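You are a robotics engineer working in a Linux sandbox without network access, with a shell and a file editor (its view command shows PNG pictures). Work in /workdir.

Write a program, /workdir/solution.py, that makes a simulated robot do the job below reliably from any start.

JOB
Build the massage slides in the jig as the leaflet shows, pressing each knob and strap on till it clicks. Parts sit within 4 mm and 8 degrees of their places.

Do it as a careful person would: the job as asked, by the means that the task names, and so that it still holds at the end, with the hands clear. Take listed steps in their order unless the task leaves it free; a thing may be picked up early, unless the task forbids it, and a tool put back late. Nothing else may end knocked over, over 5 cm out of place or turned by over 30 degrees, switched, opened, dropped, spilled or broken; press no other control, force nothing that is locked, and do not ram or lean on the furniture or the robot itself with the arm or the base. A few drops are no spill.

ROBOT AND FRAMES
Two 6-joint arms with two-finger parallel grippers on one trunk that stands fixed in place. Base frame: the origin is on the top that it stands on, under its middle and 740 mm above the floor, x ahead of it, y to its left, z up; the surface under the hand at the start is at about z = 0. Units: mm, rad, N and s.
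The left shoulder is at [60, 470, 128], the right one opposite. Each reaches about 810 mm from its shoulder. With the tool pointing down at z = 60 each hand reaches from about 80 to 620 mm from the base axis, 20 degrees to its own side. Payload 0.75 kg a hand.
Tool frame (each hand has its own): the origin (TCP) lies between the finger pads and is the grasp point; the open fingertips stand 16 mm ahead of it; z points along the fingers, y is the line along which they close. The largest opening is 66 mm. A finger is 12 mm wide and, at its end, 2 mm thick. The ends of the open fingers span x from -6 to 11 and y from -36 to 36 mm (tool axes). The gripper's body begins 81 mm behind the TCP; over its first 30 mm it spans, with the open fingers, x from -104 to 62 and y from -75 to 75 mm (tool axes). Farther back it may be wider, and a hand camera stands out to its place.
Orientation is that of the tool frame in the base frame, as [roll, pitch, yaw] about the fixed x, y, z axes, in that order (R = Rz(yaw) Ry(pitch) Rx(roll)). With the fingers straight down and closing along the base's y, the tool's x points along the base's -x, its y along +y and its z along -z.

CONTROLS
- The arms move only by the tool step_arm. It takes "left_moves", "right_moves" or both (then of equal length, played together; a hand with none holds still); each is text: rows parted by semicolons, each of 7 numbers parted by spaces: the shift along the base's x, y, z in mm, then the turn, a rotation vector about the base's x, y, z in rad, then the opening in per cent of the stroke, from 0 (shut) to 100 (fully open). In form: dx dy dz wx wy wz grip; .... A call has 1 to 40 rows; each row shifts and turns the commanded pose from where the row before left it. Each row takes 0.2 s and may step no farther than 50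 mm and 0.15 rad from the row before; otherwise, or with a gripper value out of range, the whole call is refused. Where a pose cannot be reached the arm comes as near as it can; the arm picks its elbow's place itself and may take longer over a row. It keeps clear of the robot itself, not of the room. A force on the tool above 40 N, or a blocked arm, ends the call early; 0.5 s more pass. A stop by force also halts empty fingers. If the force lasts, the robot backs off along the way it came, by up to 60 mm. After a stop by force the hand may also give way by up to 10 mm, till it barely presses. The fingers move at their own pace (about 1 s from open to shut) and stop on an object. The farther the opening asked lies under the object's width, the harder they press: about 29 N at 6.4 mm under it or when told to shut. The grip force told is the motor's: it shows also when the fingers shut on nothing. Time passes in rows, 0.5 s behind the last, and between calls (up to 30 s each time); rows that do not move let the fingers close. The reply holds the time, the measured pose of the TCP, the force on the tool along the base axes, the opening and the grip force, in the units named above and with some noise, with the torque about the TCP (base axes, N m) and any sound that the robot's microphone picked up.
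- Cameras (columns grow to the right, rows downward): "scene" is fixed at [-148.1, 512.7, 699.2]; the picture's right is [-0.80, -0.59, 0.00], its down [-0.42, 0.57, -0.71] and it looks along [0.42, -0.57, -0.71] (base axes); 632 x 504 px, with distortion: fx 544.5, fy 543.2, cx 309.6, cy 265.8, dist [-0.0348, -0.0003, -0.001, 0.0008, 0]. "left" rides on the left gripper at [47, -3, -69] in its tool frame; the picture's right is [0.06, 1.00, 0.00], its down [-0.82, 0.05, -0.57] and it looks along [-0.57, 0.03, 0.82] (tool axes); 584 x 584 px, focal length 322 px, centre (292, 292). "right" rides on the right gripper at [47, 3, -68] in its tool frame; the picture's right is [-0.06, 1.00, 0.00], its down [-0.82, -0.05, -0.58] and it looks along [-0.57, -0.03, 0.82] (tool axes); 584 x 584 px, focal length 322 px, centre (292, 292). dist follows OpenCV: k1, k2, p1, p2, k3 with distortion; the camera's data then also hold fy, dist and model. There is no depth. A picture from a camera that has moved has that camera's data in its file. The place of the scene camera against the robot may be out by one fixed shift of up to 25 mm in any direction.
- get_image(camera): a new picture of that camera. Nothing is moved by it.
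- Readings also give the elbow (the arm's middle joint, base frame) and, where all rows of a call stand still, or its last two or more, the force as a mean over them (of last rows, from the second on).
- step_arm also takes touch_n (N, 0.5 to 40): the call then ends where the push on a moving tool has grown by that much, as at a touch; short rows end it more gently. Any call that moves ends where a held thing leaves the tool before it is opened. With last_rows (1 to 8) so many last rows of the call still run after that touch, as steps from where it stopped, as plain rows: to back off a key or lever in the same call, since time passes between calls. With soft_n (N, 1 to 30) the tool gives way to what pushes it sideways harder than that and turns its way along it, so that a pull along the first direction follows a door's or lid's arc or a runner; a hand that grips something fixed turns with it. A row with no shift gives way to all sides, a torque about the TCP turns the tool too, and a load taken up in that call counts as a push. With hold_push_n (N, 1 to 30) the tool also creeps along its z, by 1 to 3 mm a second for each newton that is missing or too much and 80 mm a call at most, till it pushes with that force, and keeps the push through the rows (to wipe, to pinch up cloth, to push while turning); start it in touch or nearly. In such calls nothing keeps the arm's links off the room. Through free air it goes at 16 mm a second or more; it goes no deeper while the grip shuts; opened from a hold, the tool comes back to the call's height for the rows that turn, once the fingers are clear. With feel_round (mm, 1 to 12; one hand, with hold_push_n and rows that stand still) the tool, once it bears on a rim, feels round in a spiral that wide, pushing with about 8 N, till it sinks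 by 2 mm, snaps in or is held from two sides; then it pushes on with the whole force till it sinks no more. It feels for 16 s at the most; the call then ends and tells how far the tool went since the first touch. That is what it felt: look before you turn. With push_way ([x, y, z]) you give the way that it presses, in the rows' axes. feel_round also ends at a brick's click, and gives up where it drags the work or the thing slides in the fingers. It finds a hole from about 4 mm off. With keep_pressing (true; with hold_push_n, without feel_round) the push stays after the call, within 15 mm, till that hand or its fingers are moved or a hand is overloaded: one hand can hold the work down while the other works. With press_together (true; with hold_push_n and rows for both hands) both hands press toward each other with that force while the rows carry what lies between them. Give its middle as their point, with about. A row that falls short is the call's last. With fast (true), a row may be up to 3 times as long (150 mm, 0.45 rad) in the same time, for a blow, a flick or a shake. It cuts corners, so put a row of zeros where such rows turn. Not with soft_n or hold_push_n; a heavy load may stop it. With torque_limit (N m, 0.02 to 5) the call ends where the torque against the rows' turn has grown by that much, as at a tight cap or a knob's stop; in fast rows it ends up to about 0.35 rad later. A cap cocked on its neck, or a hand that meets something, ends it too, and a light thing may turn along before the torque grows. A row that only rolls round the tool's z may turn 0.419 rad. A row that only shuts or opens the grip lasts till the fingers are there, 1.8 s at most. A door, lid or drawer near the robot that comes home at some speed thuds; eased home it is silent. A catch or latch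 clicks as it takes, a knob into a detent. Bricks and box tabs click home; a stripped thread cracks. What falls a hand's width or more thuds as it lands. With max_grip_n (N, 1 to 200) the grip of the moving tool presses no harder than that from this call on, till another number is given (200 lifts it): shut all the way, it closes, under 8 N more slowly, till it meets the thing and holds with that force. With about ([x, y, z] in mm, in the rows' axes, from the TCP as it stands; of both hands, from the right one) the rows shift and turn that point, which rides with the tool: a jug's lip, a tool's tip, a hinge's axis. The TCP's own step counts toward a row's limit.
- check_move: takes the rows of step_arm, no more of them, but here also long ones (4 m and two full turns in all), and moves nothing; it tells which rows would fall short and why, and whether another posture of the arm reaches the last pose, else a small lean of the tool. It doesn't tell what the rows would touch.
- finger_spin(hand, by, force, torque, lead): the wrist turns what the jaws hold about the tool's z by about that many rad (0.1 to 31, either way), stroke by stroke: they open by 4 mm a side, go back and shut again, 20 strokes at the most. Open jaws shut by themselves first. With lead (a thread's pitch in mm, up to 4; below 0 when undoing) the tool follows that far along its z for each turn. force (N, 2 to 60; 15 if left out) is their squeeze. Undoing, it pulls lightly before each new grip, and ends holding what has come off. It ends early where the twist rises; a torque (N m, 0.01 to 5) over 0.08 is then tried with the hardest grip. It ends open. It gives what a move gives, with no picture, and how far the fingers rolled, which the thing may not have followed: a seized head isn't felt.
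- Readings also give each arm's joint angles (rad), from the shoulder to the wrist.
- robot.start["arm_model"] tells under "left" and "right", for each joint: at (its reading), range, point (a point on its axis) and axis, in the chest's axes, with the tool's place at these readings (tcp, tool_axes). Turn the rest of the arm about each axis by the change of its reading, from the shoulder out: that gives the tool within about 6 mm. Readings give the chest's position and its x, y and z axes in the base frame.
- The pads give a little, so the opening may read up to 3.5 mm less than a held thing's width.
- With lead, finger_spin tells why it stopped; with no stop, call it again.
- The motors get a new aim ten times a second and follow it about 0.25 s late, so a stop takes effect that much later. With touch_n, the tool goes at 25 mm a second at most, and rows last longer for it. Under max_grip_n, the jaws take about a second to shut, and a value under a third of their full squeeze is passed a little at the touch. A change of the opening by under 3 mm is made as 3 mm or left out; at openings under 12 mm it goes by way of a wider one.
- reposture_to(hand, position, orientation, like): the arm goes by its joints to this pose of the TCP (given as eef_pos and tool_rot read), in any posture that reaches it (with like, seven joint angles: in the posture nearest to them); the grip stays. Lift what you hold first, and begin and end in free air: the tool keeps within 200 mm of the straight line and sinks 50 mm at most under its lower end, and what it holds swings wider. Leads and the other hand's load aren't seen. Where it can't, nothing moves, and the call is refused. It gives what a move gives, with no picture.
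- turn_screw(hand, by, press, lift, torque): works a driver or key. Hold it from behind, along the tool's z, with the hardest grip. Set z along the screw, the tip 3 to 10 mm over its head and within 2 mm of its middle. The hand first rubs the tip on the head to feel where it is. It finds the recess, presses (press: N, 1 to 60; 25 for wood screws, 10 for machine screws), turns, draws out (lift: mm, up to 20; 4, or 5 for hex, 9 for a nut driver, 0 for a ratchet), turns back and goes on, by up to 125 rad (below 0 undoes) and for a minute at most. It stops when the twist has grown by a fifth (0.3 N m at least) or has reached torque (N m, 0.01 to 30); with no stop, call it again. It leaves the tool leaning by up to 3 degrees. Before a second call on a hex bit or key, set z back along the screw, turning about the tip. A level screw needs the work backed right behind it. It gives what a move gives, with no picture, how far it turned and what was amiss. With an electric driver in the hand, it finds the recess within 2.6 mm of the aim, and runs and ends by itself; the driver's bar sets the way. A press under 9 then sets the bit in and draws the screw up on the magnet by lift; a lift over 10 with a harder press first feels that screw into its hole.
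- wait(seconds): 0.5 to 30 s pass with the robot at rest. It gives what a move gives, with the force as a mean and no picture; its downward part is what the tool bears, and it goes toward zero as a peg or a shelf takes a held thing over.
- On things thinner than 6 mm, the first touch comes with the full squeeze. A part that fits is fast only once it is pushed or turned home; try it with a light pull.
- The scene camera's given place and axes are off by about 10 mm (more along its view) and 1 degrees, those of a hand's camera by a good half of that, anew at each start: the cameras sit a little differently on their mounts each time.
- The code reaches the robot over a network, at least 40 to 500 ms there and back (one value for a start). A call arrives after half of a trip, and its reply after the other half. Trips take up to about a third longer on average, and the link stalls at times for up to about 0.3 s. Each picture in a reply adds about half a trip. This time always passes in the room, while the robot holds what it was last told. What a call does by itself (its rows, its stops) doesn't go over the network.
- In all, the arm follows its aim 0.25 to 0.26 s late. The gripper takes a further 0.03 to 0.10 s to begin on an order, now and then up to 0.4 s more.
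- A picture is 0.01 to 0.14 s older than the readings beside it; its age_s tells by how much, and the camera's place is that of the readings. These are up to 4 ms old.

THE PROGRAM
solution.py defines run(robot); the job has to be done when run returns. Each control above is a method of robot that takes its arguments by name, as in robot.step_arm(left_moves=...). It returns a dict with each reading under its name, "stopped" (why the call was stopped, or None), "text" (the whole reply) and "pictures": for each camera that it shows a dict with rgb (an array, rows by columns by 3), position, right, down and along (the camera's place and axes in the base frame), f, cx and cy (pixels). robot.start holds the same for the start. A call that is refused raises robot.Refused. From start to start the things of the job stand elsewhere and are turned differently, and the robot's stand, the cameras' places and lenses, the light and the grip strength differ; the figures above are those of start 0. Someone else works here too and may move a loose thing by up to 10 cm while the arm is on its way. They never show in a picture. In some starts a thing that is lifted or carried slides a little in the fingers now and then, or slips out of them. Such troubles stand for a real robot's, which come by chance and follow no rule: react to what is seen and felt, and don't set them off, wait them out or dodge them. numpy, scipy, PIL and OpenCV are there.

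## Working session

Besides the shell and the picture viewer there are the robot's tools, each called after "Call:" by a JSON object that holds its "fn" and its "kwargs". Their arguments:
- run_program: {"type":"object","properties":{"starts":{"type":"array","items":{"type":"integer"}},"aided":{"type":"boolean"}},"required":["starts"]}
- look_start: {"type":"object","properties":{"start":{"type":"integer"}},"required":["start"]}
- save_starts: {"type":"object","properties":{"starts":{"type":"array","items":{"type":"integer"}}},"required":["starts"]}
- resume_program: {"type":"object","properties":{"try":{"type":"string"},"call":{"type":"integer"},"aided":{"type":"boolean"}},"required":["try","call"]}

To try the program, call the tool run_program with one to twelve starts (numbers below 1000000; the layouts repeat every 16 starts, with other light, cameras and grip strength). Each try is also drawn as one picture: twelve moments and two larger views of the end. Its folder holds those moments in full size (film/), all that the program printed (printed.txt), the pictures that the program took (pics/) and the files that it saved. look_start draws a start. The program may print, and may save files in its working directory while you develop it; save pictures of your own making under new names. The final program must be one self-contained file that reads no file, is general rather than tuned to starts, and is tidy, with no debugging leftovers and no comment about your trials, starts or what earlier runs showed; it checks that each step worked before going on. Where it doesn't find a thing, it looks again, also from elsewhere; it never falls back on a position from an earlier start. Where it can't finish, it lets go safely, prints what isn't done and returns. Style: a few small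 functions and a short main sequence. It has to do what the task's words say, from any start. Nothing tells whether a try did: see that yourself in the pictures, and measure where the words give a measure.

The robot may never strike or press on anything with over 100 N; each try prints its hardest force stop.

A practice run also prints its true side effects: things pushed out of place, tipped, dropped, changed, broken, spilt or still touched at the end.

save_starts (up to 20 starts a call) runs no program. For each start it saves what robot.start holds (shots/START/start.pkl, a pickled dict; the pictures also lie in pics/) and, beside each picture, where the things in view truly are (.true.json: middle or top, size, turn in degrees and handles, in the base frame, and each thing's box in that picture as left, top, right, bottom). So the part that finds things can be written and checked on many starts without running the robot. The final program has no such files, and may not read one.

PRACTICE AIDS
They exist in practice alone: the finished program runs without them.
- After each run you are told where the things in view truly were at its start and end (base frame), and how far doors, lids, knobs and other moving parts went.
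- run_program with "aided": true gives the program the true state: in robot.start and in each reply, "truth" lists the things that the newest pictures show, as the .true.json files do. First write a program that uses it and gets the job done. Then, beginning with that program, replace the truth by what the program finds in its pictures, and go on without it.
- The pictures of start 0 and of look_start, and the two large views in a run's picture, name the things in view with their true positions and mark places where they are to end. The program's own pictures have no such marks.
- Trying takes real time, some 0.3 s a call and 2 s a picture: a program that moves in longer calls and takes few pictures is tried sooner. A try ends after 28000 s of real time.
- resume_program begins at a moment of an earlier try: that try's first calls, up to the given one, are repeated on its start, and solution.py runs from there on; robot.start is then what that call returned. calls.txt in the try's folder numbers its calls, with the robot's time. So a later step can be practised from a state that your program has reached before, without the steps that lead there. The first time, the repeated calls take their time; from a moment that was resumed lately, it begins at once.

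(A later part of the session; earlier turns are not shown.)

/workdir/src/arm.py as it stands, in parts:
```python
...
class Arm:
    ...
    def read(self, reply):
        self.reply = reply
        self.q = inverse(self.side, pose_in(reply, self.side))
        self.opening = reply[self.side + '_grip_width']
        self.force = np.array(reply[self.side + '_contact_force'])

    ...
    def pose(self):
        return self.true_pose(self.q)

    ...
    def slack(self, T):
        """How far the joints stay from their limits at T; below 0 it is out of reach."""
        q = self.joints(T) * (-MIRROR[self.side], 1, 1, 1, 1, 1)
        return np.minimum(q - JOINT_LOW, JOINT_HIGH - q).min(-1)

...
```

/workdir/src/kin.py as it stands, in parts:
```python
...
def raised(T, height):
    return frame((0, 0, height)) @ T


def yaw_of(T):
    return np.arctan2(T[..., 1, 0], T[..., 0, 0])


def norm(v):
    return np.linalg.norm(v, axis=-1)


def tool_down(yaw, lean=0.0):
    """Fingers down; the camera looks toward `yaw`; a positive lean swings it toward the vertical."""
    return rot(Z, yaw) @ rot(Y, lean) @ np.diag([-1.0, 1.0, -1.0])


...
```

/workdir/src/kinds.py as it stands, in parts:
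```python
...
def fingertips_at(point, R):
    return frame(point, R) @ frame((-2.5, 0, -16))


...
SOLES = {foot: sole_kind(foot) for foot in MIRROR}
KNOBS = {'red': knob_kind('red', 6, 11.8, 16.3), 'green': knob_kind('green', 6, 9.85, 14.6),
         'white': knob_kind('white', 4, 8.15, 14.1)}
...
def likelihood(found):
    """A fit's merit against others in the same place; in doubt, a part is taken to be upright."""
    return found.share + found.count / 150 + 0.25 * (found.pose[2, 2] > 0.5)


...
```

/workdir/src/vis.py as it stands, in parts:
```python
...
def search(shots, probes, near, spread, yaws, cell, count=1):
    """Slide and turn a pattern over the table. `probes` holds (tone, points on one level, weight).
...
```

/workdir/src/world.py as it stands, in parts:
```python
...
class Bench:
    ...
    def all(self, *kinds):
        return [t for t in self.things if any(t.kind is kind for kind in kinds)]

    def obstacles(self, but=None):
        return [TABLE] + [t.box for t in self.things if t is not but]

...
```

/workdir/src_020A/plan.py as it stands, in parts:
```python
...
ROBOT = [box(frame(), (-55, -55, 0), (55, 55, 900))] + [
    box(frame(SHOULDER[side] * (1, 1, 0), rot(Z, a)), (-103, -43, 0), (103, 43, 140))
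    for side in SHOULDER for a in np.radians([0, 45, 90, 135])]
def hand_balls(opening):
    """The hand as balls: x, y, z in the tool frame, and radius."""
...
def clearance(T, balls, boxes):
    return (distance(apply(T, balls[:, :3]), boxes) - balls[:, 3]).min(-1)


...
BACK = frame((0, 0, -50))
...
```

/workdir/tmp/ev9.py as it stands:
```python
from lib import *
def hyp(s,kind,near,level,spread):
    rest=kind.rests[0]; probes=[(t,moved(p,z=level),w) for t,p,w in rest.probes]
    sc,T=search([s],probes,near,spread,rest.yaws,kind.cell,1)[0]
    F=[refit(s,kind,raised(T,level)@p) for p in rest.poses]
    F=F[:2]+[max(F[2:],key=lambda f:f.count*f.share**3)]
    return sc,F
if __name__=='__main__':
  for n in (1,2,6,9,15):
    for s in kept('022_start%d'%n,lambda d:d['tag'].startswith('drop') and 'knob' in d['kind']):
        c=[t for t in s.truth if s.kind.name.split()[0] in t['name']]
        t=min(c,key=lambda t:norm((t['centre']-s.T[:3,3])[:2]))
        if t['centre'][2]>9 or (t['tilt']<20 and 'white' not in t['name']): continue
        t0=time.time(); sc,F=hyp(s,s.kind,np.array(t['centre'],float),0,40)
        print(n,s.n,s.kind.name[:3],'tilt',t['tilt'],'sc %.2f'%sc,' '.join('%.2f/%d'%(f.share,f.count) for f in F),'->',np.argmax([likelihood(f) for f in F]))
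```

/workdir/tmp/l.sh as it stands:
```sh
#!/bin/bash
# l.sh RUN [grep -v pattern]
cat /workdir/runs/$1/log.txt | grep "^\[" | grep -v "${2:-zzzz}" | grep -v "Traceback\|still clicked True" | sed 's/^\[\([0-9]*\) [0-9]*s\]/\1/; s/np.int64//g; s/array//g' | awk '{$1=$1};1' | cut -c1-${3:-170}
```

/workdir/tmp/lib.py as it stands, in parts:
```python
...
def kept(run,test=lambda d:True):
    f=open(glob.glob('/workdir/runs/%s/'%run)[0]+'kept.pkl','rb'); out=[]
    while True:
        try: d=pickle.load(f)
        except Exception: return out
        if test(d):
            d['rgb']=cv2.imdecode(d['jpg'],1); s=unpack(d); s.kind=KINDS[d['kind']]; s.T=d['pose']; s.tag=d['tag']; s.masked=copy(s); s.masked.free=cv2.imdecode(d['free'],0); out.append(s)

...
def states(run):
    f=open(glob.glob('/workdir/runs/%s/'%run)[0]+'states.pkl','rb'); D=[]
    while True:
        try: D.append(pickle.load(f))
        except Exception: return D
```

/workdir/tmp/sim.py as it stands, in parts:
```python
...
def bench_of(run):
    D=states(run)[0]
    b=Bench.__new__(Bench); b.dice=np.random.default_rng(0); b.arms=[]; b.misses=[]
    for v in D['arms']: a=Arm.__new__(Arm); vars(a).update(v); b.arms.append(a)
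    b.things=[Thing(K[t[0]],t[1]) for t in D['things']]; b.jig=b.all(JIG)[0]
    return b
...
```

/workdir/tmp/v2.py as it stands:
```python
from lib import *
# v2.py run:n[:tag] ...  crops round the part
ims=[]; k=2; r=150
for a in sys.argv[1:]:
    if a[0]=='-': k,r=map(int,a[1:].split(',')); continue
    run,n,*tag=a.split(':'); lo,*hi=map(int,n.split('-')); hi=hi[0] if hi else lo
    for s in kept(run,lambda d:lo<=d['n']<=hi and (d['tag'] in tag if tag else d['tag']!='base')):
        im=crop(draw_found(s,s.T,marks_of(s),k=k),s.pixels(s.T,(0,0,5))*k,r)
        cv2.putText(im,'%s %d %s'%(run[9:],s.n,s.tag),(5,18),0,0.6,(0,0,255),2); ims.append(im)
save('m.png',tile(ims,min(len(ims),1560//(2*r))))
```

```bash
cd /workdir/tmp; cat sum.py | head -30
./l.sh 023_start38 | grep -n "DONE\|TROU\|said\|plan" | head -40 | cut -c1-210
```

```text
import sys,glob,re
for d in sorted(glob.glob('/workdir/runs/%s_*'%sys.argv[1]),key=lambda p:int(p.split('start')[-1])):
    L=open(d+'/log.txt').read().split('\n'); job=0; ev=[]
    for l in L:
        m=re.match(r'\[(\d+) (\d+)s\]\s*(.*)',l)
        if not m: continue
        n,t,x=m.groups()
        if x.startswith('DONE'): job=int(x.split()[1])+1
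        elif x.startswith('TROUBLE'): ev.append('%s/j%d %s'%(n,job,x[12:].replace(' does not sit well in the fingers',' SIT').replace(' is not where it was',' GONE')))
        elif x.startswith('felt'): ev.append('%s/j%d felt'%(n,job))
        elif x.startswith('still clicked False'): ev.append('%s/j%d UNCLICKED'%(n,job))
        elif x.startswith('said'):
            for w in ('pop','thud','out of reach','force on','blocked','left the','crack'):
                if w in x: ev.append('%s/j%d <%s>'%(n,job,w))
    print(d.split('/')[-1],'jobs',job,'calls',n,t+'s','|',' | '.join(ev)[:int(sys.argv[2]) if len(sys.argv)>2 else 700])
36:80 plan right sole 0 cost 0.56 0.18 grip ((1), (0)) to 1 [ 326.78 -256.58 32. ] -89.7
51:103 DONE 0 right sole
52:103 plan left sole 0 cost 0.33 inf grip ((0), (0)) to 1 [ 326.08 -145.08 31.14] -89.56
53:103 plan left sole 646 cost 0.33 7.54 grip ((0), (0)) to 497 [150. 119.52 22. ] -30.0
66:132 plan left sole 0 cost 0.27 0.22 grip ((1), (0)) to 1 [ 326.08 -145.08 31.14] -89.56
81:168 DONE 1 left sole
82:168 plan red knob 0 cost 0.06 0.05 grip ((1), (0)) to 1 [ 231.89 -256.85 30.67] -89.27
97:189 said: ['heard: snap']
99:192 DONE 2 red knob
100:192 plan red knob 0 cost 0.06 0.05 grip ((1), (0)) to 1 [ 368.4 -237.89 29.66] -89.19
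115:219 said: ['heard: snap']
117:222 DONE 3 red knob
118:222 plan red knob 0 cost 0.04 0.04 grip ((1), (0)) to 1 [ 409.77 -238.93 29.9 ] -89.32
131:248 said: ['heard: snap']
133:251 DONE 4 red knob
134:251 plan red knob 0 cost 0.06 0.04 grip ((1), (0)) to 1 [ 231.61 -145.33 30.7 ] -89.84
148:275 said: ['heard: snap']
150:278 DONE 5 red knob
151:278 plan red knob 0 cost 0.04 0.05 grip ((1), (0)) to 1 [ 368.18 -161.39 29.89] -89.71
166:306 said: ['heard: snap']
168:309 DONE 6 red knob
169:309 plan red knob 0 cost 0.57 0.06 grip ((1), (0)) to 1 [ 409.43 -160.97 29.6 ] -89.86
172:321 said: ['stopped in row 3 (right hand): the held thing left the tool; the commanded pose is now the measured one']
173:321 TROUBLE the right arm was stopped
176:327 plan red knob 0 cost 1.33 0.56 grip ((1), (0)) to 1 [ 409.43 -160.97 29.6 ] -89.86
180:339 said: ['stopped in row 6 (right hand): the held thing left the tool; the commanded pose is now the measured one']
181:339 TROUBLE the right arm was stopped
184:347 plan red knob 0 cost 1.15 1.06 grip ((1), (0)) to 1 [ 409.43 -160.97 29.6 ] -89.86
215:388 said: ['the right tool went since the first touch: [-7.5, 11.9, -6.7]', 'stopped in row 5 (right hand): it sank and bears again, or is held from two sides; the comman
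217:389 said: ['the right tool went since the first touch: [-0.1, -0.2, 0.0]']
219:390 TROUBLE the red knob did not click
226:402 plan red knob 0 cost 1.31 1.05 grip ((1), (1)) to 1 [ 409.77 -160.87 29.81] -89.85
262:457 said: ['the right tool went since the first touch: [-2.0, 10.6, -7.3]', 'stopped in row 5 (right hand): it sank and bears again, or is held from two sides; the comman
264:458 said: ['the right tool went since the first touch: [-2.3, -2.1, -0.2]']
266:459 TROUBLE the red knob did not click
273:472 plan red knob 0 cost 1.61 1.55 grip ((1), (0)) to 1 [ 411.51 -158.68 29.82] -89.71
309:517 said: ['the right tool went since the first touch: [6.2, 9.4, -6.8]', 'stopped in row 5 (right hand): it sank and bears again, or is held from two sides; the commande
311:518 said: ['the right tool went since the first touch: [2.0, -1.1, 0.0]']
313:519 TROUBLE the red knob did not click
320:532 plan red knob 0 cost 1.66 1.55 grip ((1), (1)) to 1 [ 409.54 -161.06 29.64] -90.06
```

```bash
cd /workdir/tmp; sed -i "s/        elif x.startswith('felt'): /        elif x.startswith('rim'): ev.append('%s rim'%n)\n        elif x.startswith('felt'): /" sum.py; ./l.sh 023_start38 | awk '($1>=138 && $1<=150) || ($1>=168 && $1<=206)' | cut -c1-140; python3 v2.py 023_start38:171-205 2>&1 | tail -3
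```

```text
139 lying left sole 0.96 465 [-2.31 -1.84 0.39 0. -0.01 0.01] truth (([-3.43, 0.62, 3.62]), 0)
149 gripped 44.7 [ 0.1 -1.3 3.6] [-0.38 0.16 0.96 0. 0.01 -0. ]
168 lying left sole 0.97 475 [ 0.48 -0.22 -0.93 -0. -0. -0. ] truth (([-7.06, 0.04, 4.75]), 0)
168 seated 0.97 130 [ 0.89 -0.19 -1.03 0. 0. -0. ]
168 DONE 1 left sole
168 plan red knob 0 cost 0.06 0.05 grip ((1), (0)) to 1 [ 231.89 -256.85 30.67] -89.27
170 lying red knob 1.0 48 [ 0.01 0.49 -0.03 -0. -0. 0.03] truth (([-7.53, 1.05, -1.13]), 0)
174 gripped 22.9 [ 0.8 -1.7 8.5] [-0.42 0.13 0.25 0. -0. 0. ]
176 held 1.0 [ 1.43 0.15 -2.04 -0. 0. -0. ] [ 1.8 0.08 21.59] open 22.9
178 held 0.94 [-0.12 -0.03 0. 0. 0. -0. ] [ 1.92 0.05 21.59] open 22.9
178 base 1.0 72 [-0.31 -0.59 0.27 -0. 0. 0. ]
181 held 0.95 [-0.02 0.04 0. -0. 0. -0. ] [ 1.93 0.09 21.59] open 22.9
181 base 1.0 74 [ 0.15 0.36 -0.39 -0. -0. 0. ]
182 down 9.5 [ 0.6 0.49 10.93] [0. 0.9 3.3]
183 down 7.5 [0.72 0.49 8.91] [1.6 1.1 4.2]
184 down 5.0 [0.52 0.81 4.7 ] [ 1.4 -0.2 4.9]
185 down 2.5 [0.55 0.32 3.07] [0.5 0.1 4. ]
186 down 0.0 [0.68 1.05 1.73] [ 0.1 -0.6 4.4]
187 push [0.39 0.42 0.81] [ 1.7 2. 11. ]
188 push [0.4 0.31 0.71] [ 2.6 3.1 16.4]
189 said: ['heard: snap']
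189 push [-0.23 -0.34 -0.3 ] [ 3.1 3.7 16.5]
192 DONE 2 red knob
192 plan red knob 0 cost 0.06 0.05 grip ((1), (0)) to 1 [ 368.4 -237.89 29.66] -89.19
196 lying red knob 1.0 48 [ 0.61 0.45 -0.02 0. -0. 0.02] truth (([-8.13, 1.12, -1.12]), 0)
202 gripped 22.9 [-3.9 -0.1 0.2] [-1.24 -0.49 0.44 0. -0.01 0. ]
204 held 0.98 [ 0.24 -0.45 -3.08 -0. -0. -0. ] [ 2.12 0.02 21.98] open 22.9
```

View /workdir/tmp/m.png

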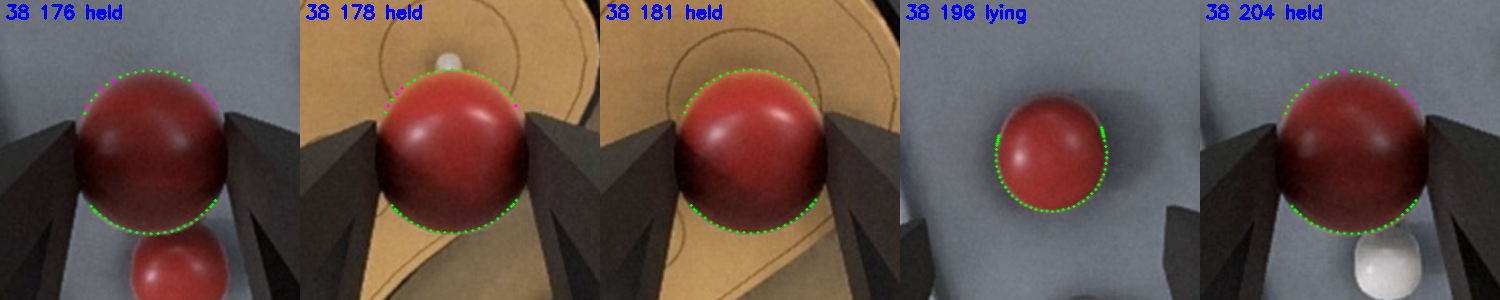

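```bash
cd /workdir/tmp; ./l.sh 023_start38 | awk '($1>=266 && $1<=278) || ($1>=309 && $1<=372)' | cut -c1-130; python3 v2.py 023_start38:309-365 2>&1 | tail -3
```

```text
268 held 0.94 [-0. 0.01 0. -0. 0. 0. ] [ 1.06 0.06 21.88] open 22.6
268 base 1.0 71 [-0.35 -0.03 0.05 -0. -0. 0. ]
269 down 9.5 [ 1.09 -0.39 9.28] [0.3 1.8 2.7]
270 down 7.5 [ 0.59 -0.16 7.92] [-1.2 -2.8 2.7]
271 down 5.0 [ 0.33 -0.22 4.8 ] [1.6 1.6 4. ]
272 down 2.5 [ 0.06 -0.21 3.16] [1.2 0.4 3.3]
273 down 0.0 [-0.11 -0.54 1.04] [1.2 1.5 6.8]
274 push [ 0.01 -0.53 0.95] [-0.3 0.4 9.4]
275 said: ['heard: snap']
275 push [ 0.16 -0.5 -0.16] [ 1.5 2.9 16.6]
278 DONE 5 red knob
278 plan red knob 0 cost 0.04 0.05 grip ((1), (0)) to 1 [ 368.18 -161.39 29.89] -89.71
309 DONE 6 red knob
309 plan red knob 0 cost 0.57 0.06 grip ((1), (0)) to 1 [ 409.43 -160.97 29.6 ] -89.86
312 lying red knob 1.0 45 [ 1.69 2.46 -0.02 -0. -0. 0.01] truth (([-3.74, 0.1 , -3.12]), 0)
320 gripped 20.8 [-0.3 -2. 6.4] [-0.28 1.06 -2.02 0. 0. -0. ]
321 said: ['stopped in row 3 (right hand): the held thing left the tool; the commanded pose is now the measured one']
321 TROUBLE the right arm was stopped
324 hunt ['red knob'] [350.32 32.32 0. ]
327 found red knob [348.52 28.53 15.14] 0.76 59 truth (([-2.52, 1.47, -3.14]), 0)
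327 plan red knob 0 cost 1.33 0.56 grip ((1), (0)) to 1 [ 409.43 -160.97 29.6 ] -89.86
329 lying red knob 0.92 44 [ 1.18 2.42 -0.02 -0. -0. 0.03] truth (([-3.69, -0.95, -3.12]), 0)
336 gripped 22.4 [-2.6 -3.8 1. ] [-0.09 -0.39 -0.91 0. -0. -0. ]
338 held 0.98 [-0.13 -1.37 -4.23 -0. -0. 0. ] [ 1.06 -0.21 23.92] open 22.4
339 said: ['stopped in row 6 (right hand): the held thing left the tool; the commanded pose is now the measured one']
339 TROUBLE the right arm was stopped
344 hunt ['red knob'] [361.95 17.13 0. ]
347 found red knob [341.01 -3.8 15.16] 1.0 45 truth (([-5.01, -1.2 , -3.16]), 171)
347 plan red knob 0 cost 1.15 1.06 grip ((1), (0)) to 1 [ 409.43 -160.97 29.6 ] -89.86
351 lying red knob 1.0 43 [-1.15 -0.37 0.01 -0. 0. -0.01] truth (([-3.87, -0.82, -3.17]), 171)
360 gripped 22.6 [-4.7 -8.2 -0.5] [ 0.37 -1.1 0.36 -0. 0.01 -0. ]
362 held 0.98 [ 0.63 -3.49 1.65 -0. 0. -0. ] [ 5.07 -0.04 18.49] open 22.6
364 held 1.0 [-0.05 -0. 0. -0. -0. -0. ] [ 5.07 0.01 18.49] open 22.4
364 base 1.0 206 [-0.04 0.31 -0.09 0. -0. -0. ]
367 held 1.0 [ 0.05 -0.05 0. -0. -0. -0. ] [ 5.13 -0.04 18.49] open 22.4
367 base 1.0 185 [-0.08 -0.06 0.01 0. 0. 0. ]
368 down 9.5 [ 1.42 0.01 11.1 ] [ 5.1 3.8 12.3]
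369 down 7.5 [ 1.62 0.57 11.04] [ 5. 1.8 16.3]
369 rim 0.5 0
371 held 1.0 [-0.01 0.02 -0. -0. -0. -0. ] [ 5.1 -0.03 18.49] open 22.4
371 base 1.0 192 [ 0.26 -0.05 -0.11 0. -0. 0. ]
372 down 9.5 [-0.16 0.87 11.03] [ 5.5 2.6 14.8]
```

View /workdir/tmp/m.png

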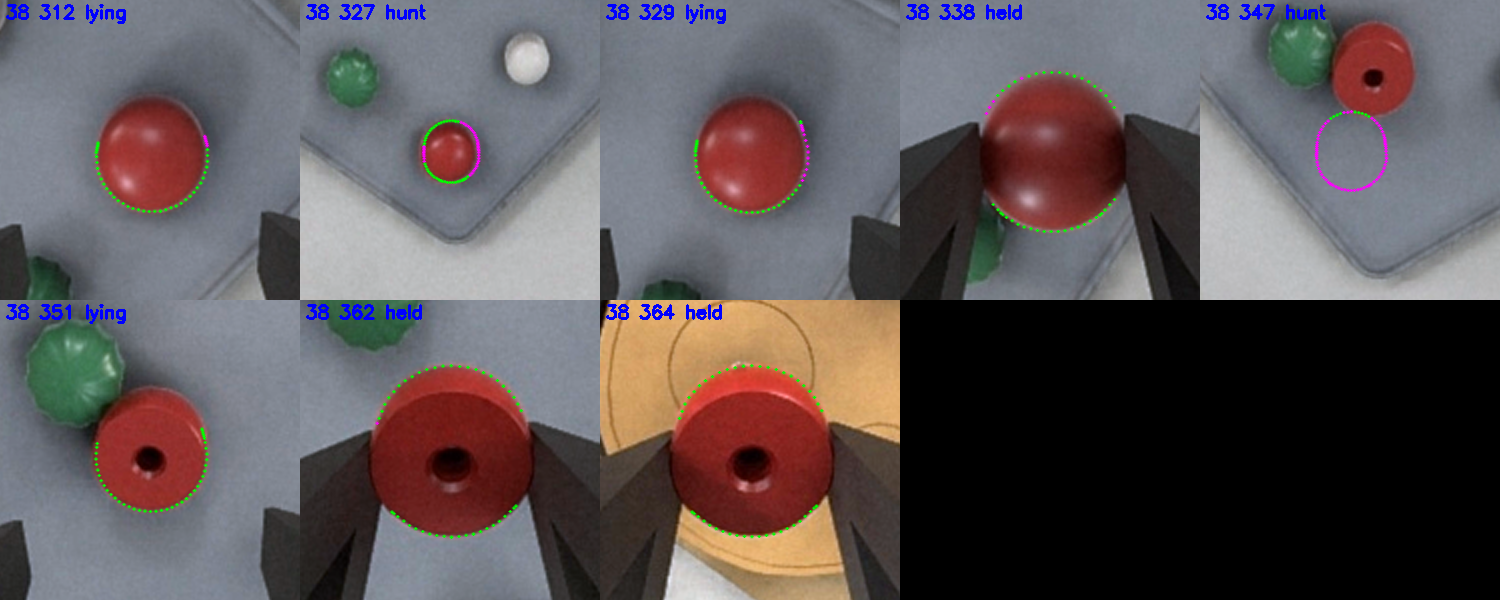

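```bash
cd /workdir/tmp; cat > t1.py <<'EOF'
from ev9 import *
import lib,re
last=None
for s in kept('023_start38',lambda d:d['tag']=='base' and d['n']>260):
    c=[(t['centre'],t['tilt']) for t in s.truth if ('red' in t['name'] and norm(np.array(t['centre'][:2])-(227,-145))<9) or 'left-foot m' in t['name']]
    if c!=last: print(s.n,c)
    last=c
    if s.n>520: break
Z_=[]
for d in glob.glob('../runs/02[03]_*/log.txt'):
    L=open(d).read().split('\n')
    for i,l in enumerate(L):
        if 'plan' in l and 'knob' in l and re.search(r'np.int64\(0\)\) to',l):
            for m in L[i+1:i+6]:
                if ' held ' in m and 'left the' not in m: Z_.append(float(m.split(']')[-2].split()[-1])); break
print(len(Z_),np.percentile(Z_,[0,2,10,50,90,98,100]))
print([[round(t[1][2,3],1) for t in states(d.split('/')[-1])[0]['things'] if t[0]=='tray'] for d in glob.glob('../runs/023_*')])
S=kept('023_start38',lambda d:d['tag']=='lying' and d['n']>350)[:8]
S+=[s for n,ns in ((1,(128,130,224,226)),(2,(130,132)),(15,(193,195,230,232))) for s in kept('022_start%d'%n,lambda d:d['n'] in ns and d['tag'][:4]=='drop')]
src=open('../src/kinds.py').read()
for r in (2.2,2.5,2.8):
    exec(src.replace('3.2, 60','%f, 60'%r),vars(lib)); o=[]
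    for s in S:
        k=lib.KNOBS[s.kind.name.split()[0]]; c=min((np.array(t['centre'],float) for t in s.truth if s.kind.name.split()[0] in t['name']),key=lambda c:norm((c-s.T[:3,3])[:2]))
        sc,F=hyp(s.masked,k,c,4 if s.tag=='lying' else 0,20); L=[likelihood(f) for f in F]; o.append('%.2f'%(L[1]-max(L[0],L[2])))
    print(r,' '.join(o))
EOF
python3 t1.py 2>&1 | cut -c1-260 | sed 's/np.float64//g'
```

```text
264 [([319.0, -145.0, 24.0], 0), ([225.0, -142.0, 67.0], 0)]
268 [([319.0, -145.0, 24.0], 0), ([225.0, -145.0, 50.0], 1)]
293 [([319.0, -145.0, 24.0], 0), ([225.0, -145.0, 39.0], 0)]
421 [([321.0, -143.0, 24.0], 0), ([227.0, -143.0, 39.0], 0)]
488 [([319.0, -145.0, 24.0], 0), ([225.0, -144.0, 39.0], 0)]
310 [16.84 17.6  18.88 20.2  21.59 22.8  23.92]
[[(4.7), (3.8)], [(4.1), (4.0)], [(4.5), (4.2)], [(4.4), (4.3)], [(4.5), (4.4)], [(4.4), (4.6)], [(4.6), (7.0)], [np.flo
2.2 0.24 0.09 0.17 0.18 0.31 0.13 0.11 0.11 0.54 0.54 -0.03 -0.17 -0.08 -0.15 0.08 0.09 0.12 0.12
2.5 0.52 0.36 0.21 0.37 0.41 0.34 0.14 0.32 0.52 0.51 0.20 -0.11 -0.02 -0.01 0.22 0.09 0.12 0.34
2.8 0.52 0.17 0.34 0.22 0.50 0.11 0.29 0.18 0.52 0.48 0.15 0.00 0.33 0.24 0.23 0.06 0.12 0.26
```

```bash
cd /workdir/tmp; ./l.sh 023_start44 zzzz 200 | grep "plan\|said\|lying" | sed 's/right hand out of reach, approached as far as the arm can//' | head -24 | cut -c1-150
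cat > t2.py <<'EOF'
from sim import *
b=bench_of('023_start44'); t=b.all(SOLES['right'])[0]; arm=b.arms[1]
print(t.pose[:3,3],np.degrees(yaw_of(t.pose)))
for y in (-42,-25):
  for way in (1,-1):
    for lean in (0.6,0.45,0.25,0,-0.25,-0.5,-0.7):
        T=t.pose@fingertips_at((0.5,y,-12+5*abs(lean)),tool_down(way*np.pi/2,lean))
        P=np.array([T,T@BACK,raised(T,45)])
        print(y,way,lean,'own',clearance(P,hand_balls(66),ROBOT).round(),'slack',arm.slack(P).round(2),'room',clearance(P,hand_balls(66),b.obstacles(t)).round()[:2])
EOF
python3 t2.py
```

```text
82 plan right sole 0 cost 6.87 0.15 grip ((1), (0)) to 1 [ 319.86 -257.23 32. ] -90.31
82 plan right sole 294 cost 6.87 0.15 grip ((1), (0)) to 1 [ 319.86 -257.23 32. ] -90.31
86 lying right sole 0.94 464 [-0.13 0.76 -0.03 -0. 0. 0. ] truth (([1.06, 0.06, 4.87]), 0)
87 said: [": row 3 (row 3: the arm would meet the robot's body; short by 7.0 mm and 0.0 rad)"]
88 plan right sole 0 cost 7.26 0.65 grip ((1), (0)) to 1 [ 319.86 -257.23 32. ] -90.31
88 plan right sole 294 cost 7.26 0.65 grip ((1), (0)) to 1 [ 319.86 -257.23 32. ] -90.31
91 lying right sole 0.95 471 [-0.07 0.15 -0.06 0. -0. -0. ] truth (([ 0.92, -0.02, 4.93]), 0)
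92 said: [": row 2 (row 2: the arm would meet the robot's body; short by 5.0 mm and 0.0 rad)"]
93 plan right sole 0 cost 6.29 2.61 grip ((1), (4)) to 1 [ 319.86 -257.23 32. ] -90.31
93 plan right sole 294 cost 6.29 2.61 grip ((1), (4)) to 1 [ 319.86 -257.23 32. ] -90.31
96 lying right sole 0.95 248 [ 0.39 -2.3 0.21 0. 0. 0. ] truth (([3.09, 0.7 , 4.72]), 0)
97 said: [": row 3 (row 3: the arm would meet the robot's body; short by 8.0 mm and 0.0 rad)"]
98 plan right sole 0 cost 8.06 1.15 grip ((1), (0)) to 1 [ 319.86 -257.23 32. ] -90.31
98 plan right sole 294 cost 8.06 1.15 grip ((1), (0)) to 1 [ 319.86 -257.23 32. ] -90.31
101 lying right sole 0.94 470 [-0.3 2.31 -0. -0. -0. 0. ] truth (([0.89, 0.07, 4.72]), 0)
102 said: [": row 2 (row 2: the arm would meet the robot's body; short by 6.0 mm and 0.0 rad)"]
103 plan right sole 0 cost 8.1 0.99 grip ((1), (3)) to 1 [ 319.86 -257.23 32. ] -90.31
103 plan right sole 294 cost 8.1 0.99 grip ((1), (3)) to 1 [ 319.86 -257.23 32. ] -90.31
106 lying right sole 0.99 251 [ 0.2 -2.09 -0.4 0. 0. 0. ] truth (([2.9 , 0.54, 5.11]), 0)
107 said: [": row 2 (row 2: the arm would meet the robot's body; short by 7.0 mm and 0.0 rad)"]
108 plan right sole 0 cost 5.85 4.19 grip ((1), (5)) to 1 [ 319.86 -257.23 32. ] -90.31
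108 plan right sole 294 cost 5.85 4.19 grip ((1), (5)) to 1 [ 319.86 -257.23 32. ] -90.31
110 lying right sole 0.9 253 [ 0.25 -0.37 0.89 0. -0. -0. ] truth (([3.21, 0.88, 4.23]), 0)
112 said: [": row 1 (row 1: the arm would meet the robot's body; short by 10.0 mm and 0.0 rad)"]
[ 181.22 -601.35   21.16] -81.17413857931957
-42 1 0.6 own [10. 26. 10.] slack [0.48 0.61 0.54] room [12. 53.]
-42 1 0.45 own [ 5. 18.  5.] slack [0.43 0.55 0.5 ] room [11. 56.]
-42 1 0.25 own [-2.  5. -2.] slack [0.36 0.47 0.44] room [10. 59.]
-42 1 0 own [-16. -12. -12.] slack [0.29 0.4  0.38] room [ 9. 59.]
-42 1 -0.25 own [-33. -29. -22.] slack [0.25 0.35 0.34] room [10. 59.]
-42 1 -0.5 own [-36. -31. -31.] slack [0.24 0.34 0.32] room [11. 55.]
-42 1 -0.7 own [-33. -28. -33.] slack [0.25 0.36 0.31] room [12. 50.]
-42 -1 0.6 own [-33. -28. -32.] slack [0.24 0.34 0.31] room [12. 53.]
-42 -1 0.45 own [-36. -31. -30.] slack [0.23 0.34 0.32] room [11. 56.]
-42 -1 0.25 own [-34. -30. -25.] slack [0.24 0.35 0.34] room [10. 59.]
-42 -1 0 own [-19. -15. -15.] slack [0.28 0.39 0.38] room [ 9. 59.]
-42 -1 -0.25 own [-5.  2. -5.] slack [0.35 0.47 0.44] room [10. 59.]
-42 -1 -0.5 own [ 4. 18.  4.] slack [0.33 0.36 0.41] room [11. 55.]
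-42 -1 -0.7 own [11. 30. 11.] slack [0.2  0.23 0.28] room [12. 50.]
-25 1 0.6 own [20. 38. 20.] slack [0.53 0.66 0.58] room [12. 53.]
-25 1 0.45 own [15. 28. 15.] slack [0.47 0.59 0.54] room [11. 56.]
-25 1 0.25 own [ 8. 15.  8.] slack [0.39 0.51 0.47] room [10. 59.]
-25 1 0 own [-7. -2. -2.] slack [0.31 0.41 0.4 ] room [ 9. 59.]
-25 1 -0.25 own [-23. -19. -12.] slack [0.25 0.35 0.35] room [10. 59.]
-25 1 -0.5 own [-33. -29. -21.] slack [0.22 0.32 0.31] room [11. 55.]
-25 1 -0.7 own [-35. -30. -27.] slack [0.23 0.33 0.29] room [12. 50.]
-25 -1 0.6 own [-36. -31. -27.] slack [0.22 0.32 0.29] room [12. 53.]
-25 -1 0.45 own [-32. -29. -22.] slack [0.22 0.32 0.31] room [11. 56.]
-25 -1 0.25 own [-26. -22. -14.] slack [0.25 0.35 0.34] room [10. 59.]
-25 -1 0 own [-9. -5. -5.] slack [0.3  0.41 0.4 ] room [ 9. 59.]
-25 -1 -0.25 own [ 5. 12.  5.] slack [0.39 0.5  0.47] room [10. 59.]
-25 -1 -0.5 own [14. 28. 14.] slack [0.3  0.33 0.37] room [11. 55.]
-25 -1 -0.7 own [21. 42. 21.] slack [0.19 0.21 0.26] room [12. 50.]
```

```bash
cd /workdir; wc -l src/*.py; ls; ls tmp
```

```text
  217 src/arm.py
   44 src/calib.py
    2 src/cfg.py
   52 src/dbg.py
   18 src/dev.py
   64 src/exp1.py
   23 src/exp2.py
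   19 src/exp3.py
   92 src/exp4.py
   27 src/exp5.py
   18 src/exp6.py
   40 src/exp7.py
   44 src/exp8.py
   99 src/kin.py
  173 src/kinds.py
   86 src/models.py
  105 src/plan.py
  206 src/vis.py
  268 src/work.py
  245 src/world.py
 1842 total
b.sh
build.sh
kin.py
pics
runs
shots
solution.py
src
src_020A
start0
tmp
a.png
a.py
a.txt
b.png
b.py
b.txt
ba2.py
ba_fing.py
ba_jig.py
ba_knob.py
ba_sole.py
ba_strap.py
base.py
bias.py
c.png
c.py
cal.py
e1.py
e2.py
e3.py
e4.py
e5.py
e6.py
e7.py
ev1.pkl
ev1.py
ev10.py
ev11.py
ev2.py
ev3.py
ev4.py
ev9.py
ins.py
j.py
j2.py
jig_ba2.pkl
jl.py
k.py
kb.py
l.sh
left0.png
left1.png
lib.py
m.png
m1.png
mk015.py
plans.py
pr.py
pr2.py
reach.py
resume.py
right0.png
right1.png
scene0.png
scene1.png
sim.py
sole2.pkl
sole_tex.npy
src_old
sub.py
sum.py
t1.py
t2.py
t3.py
t4.py
t5.py
t6.py
t7.py
t_knob.py
t_tray.py
v.py
v10.py
v2.py
v8.py
v9.py
```

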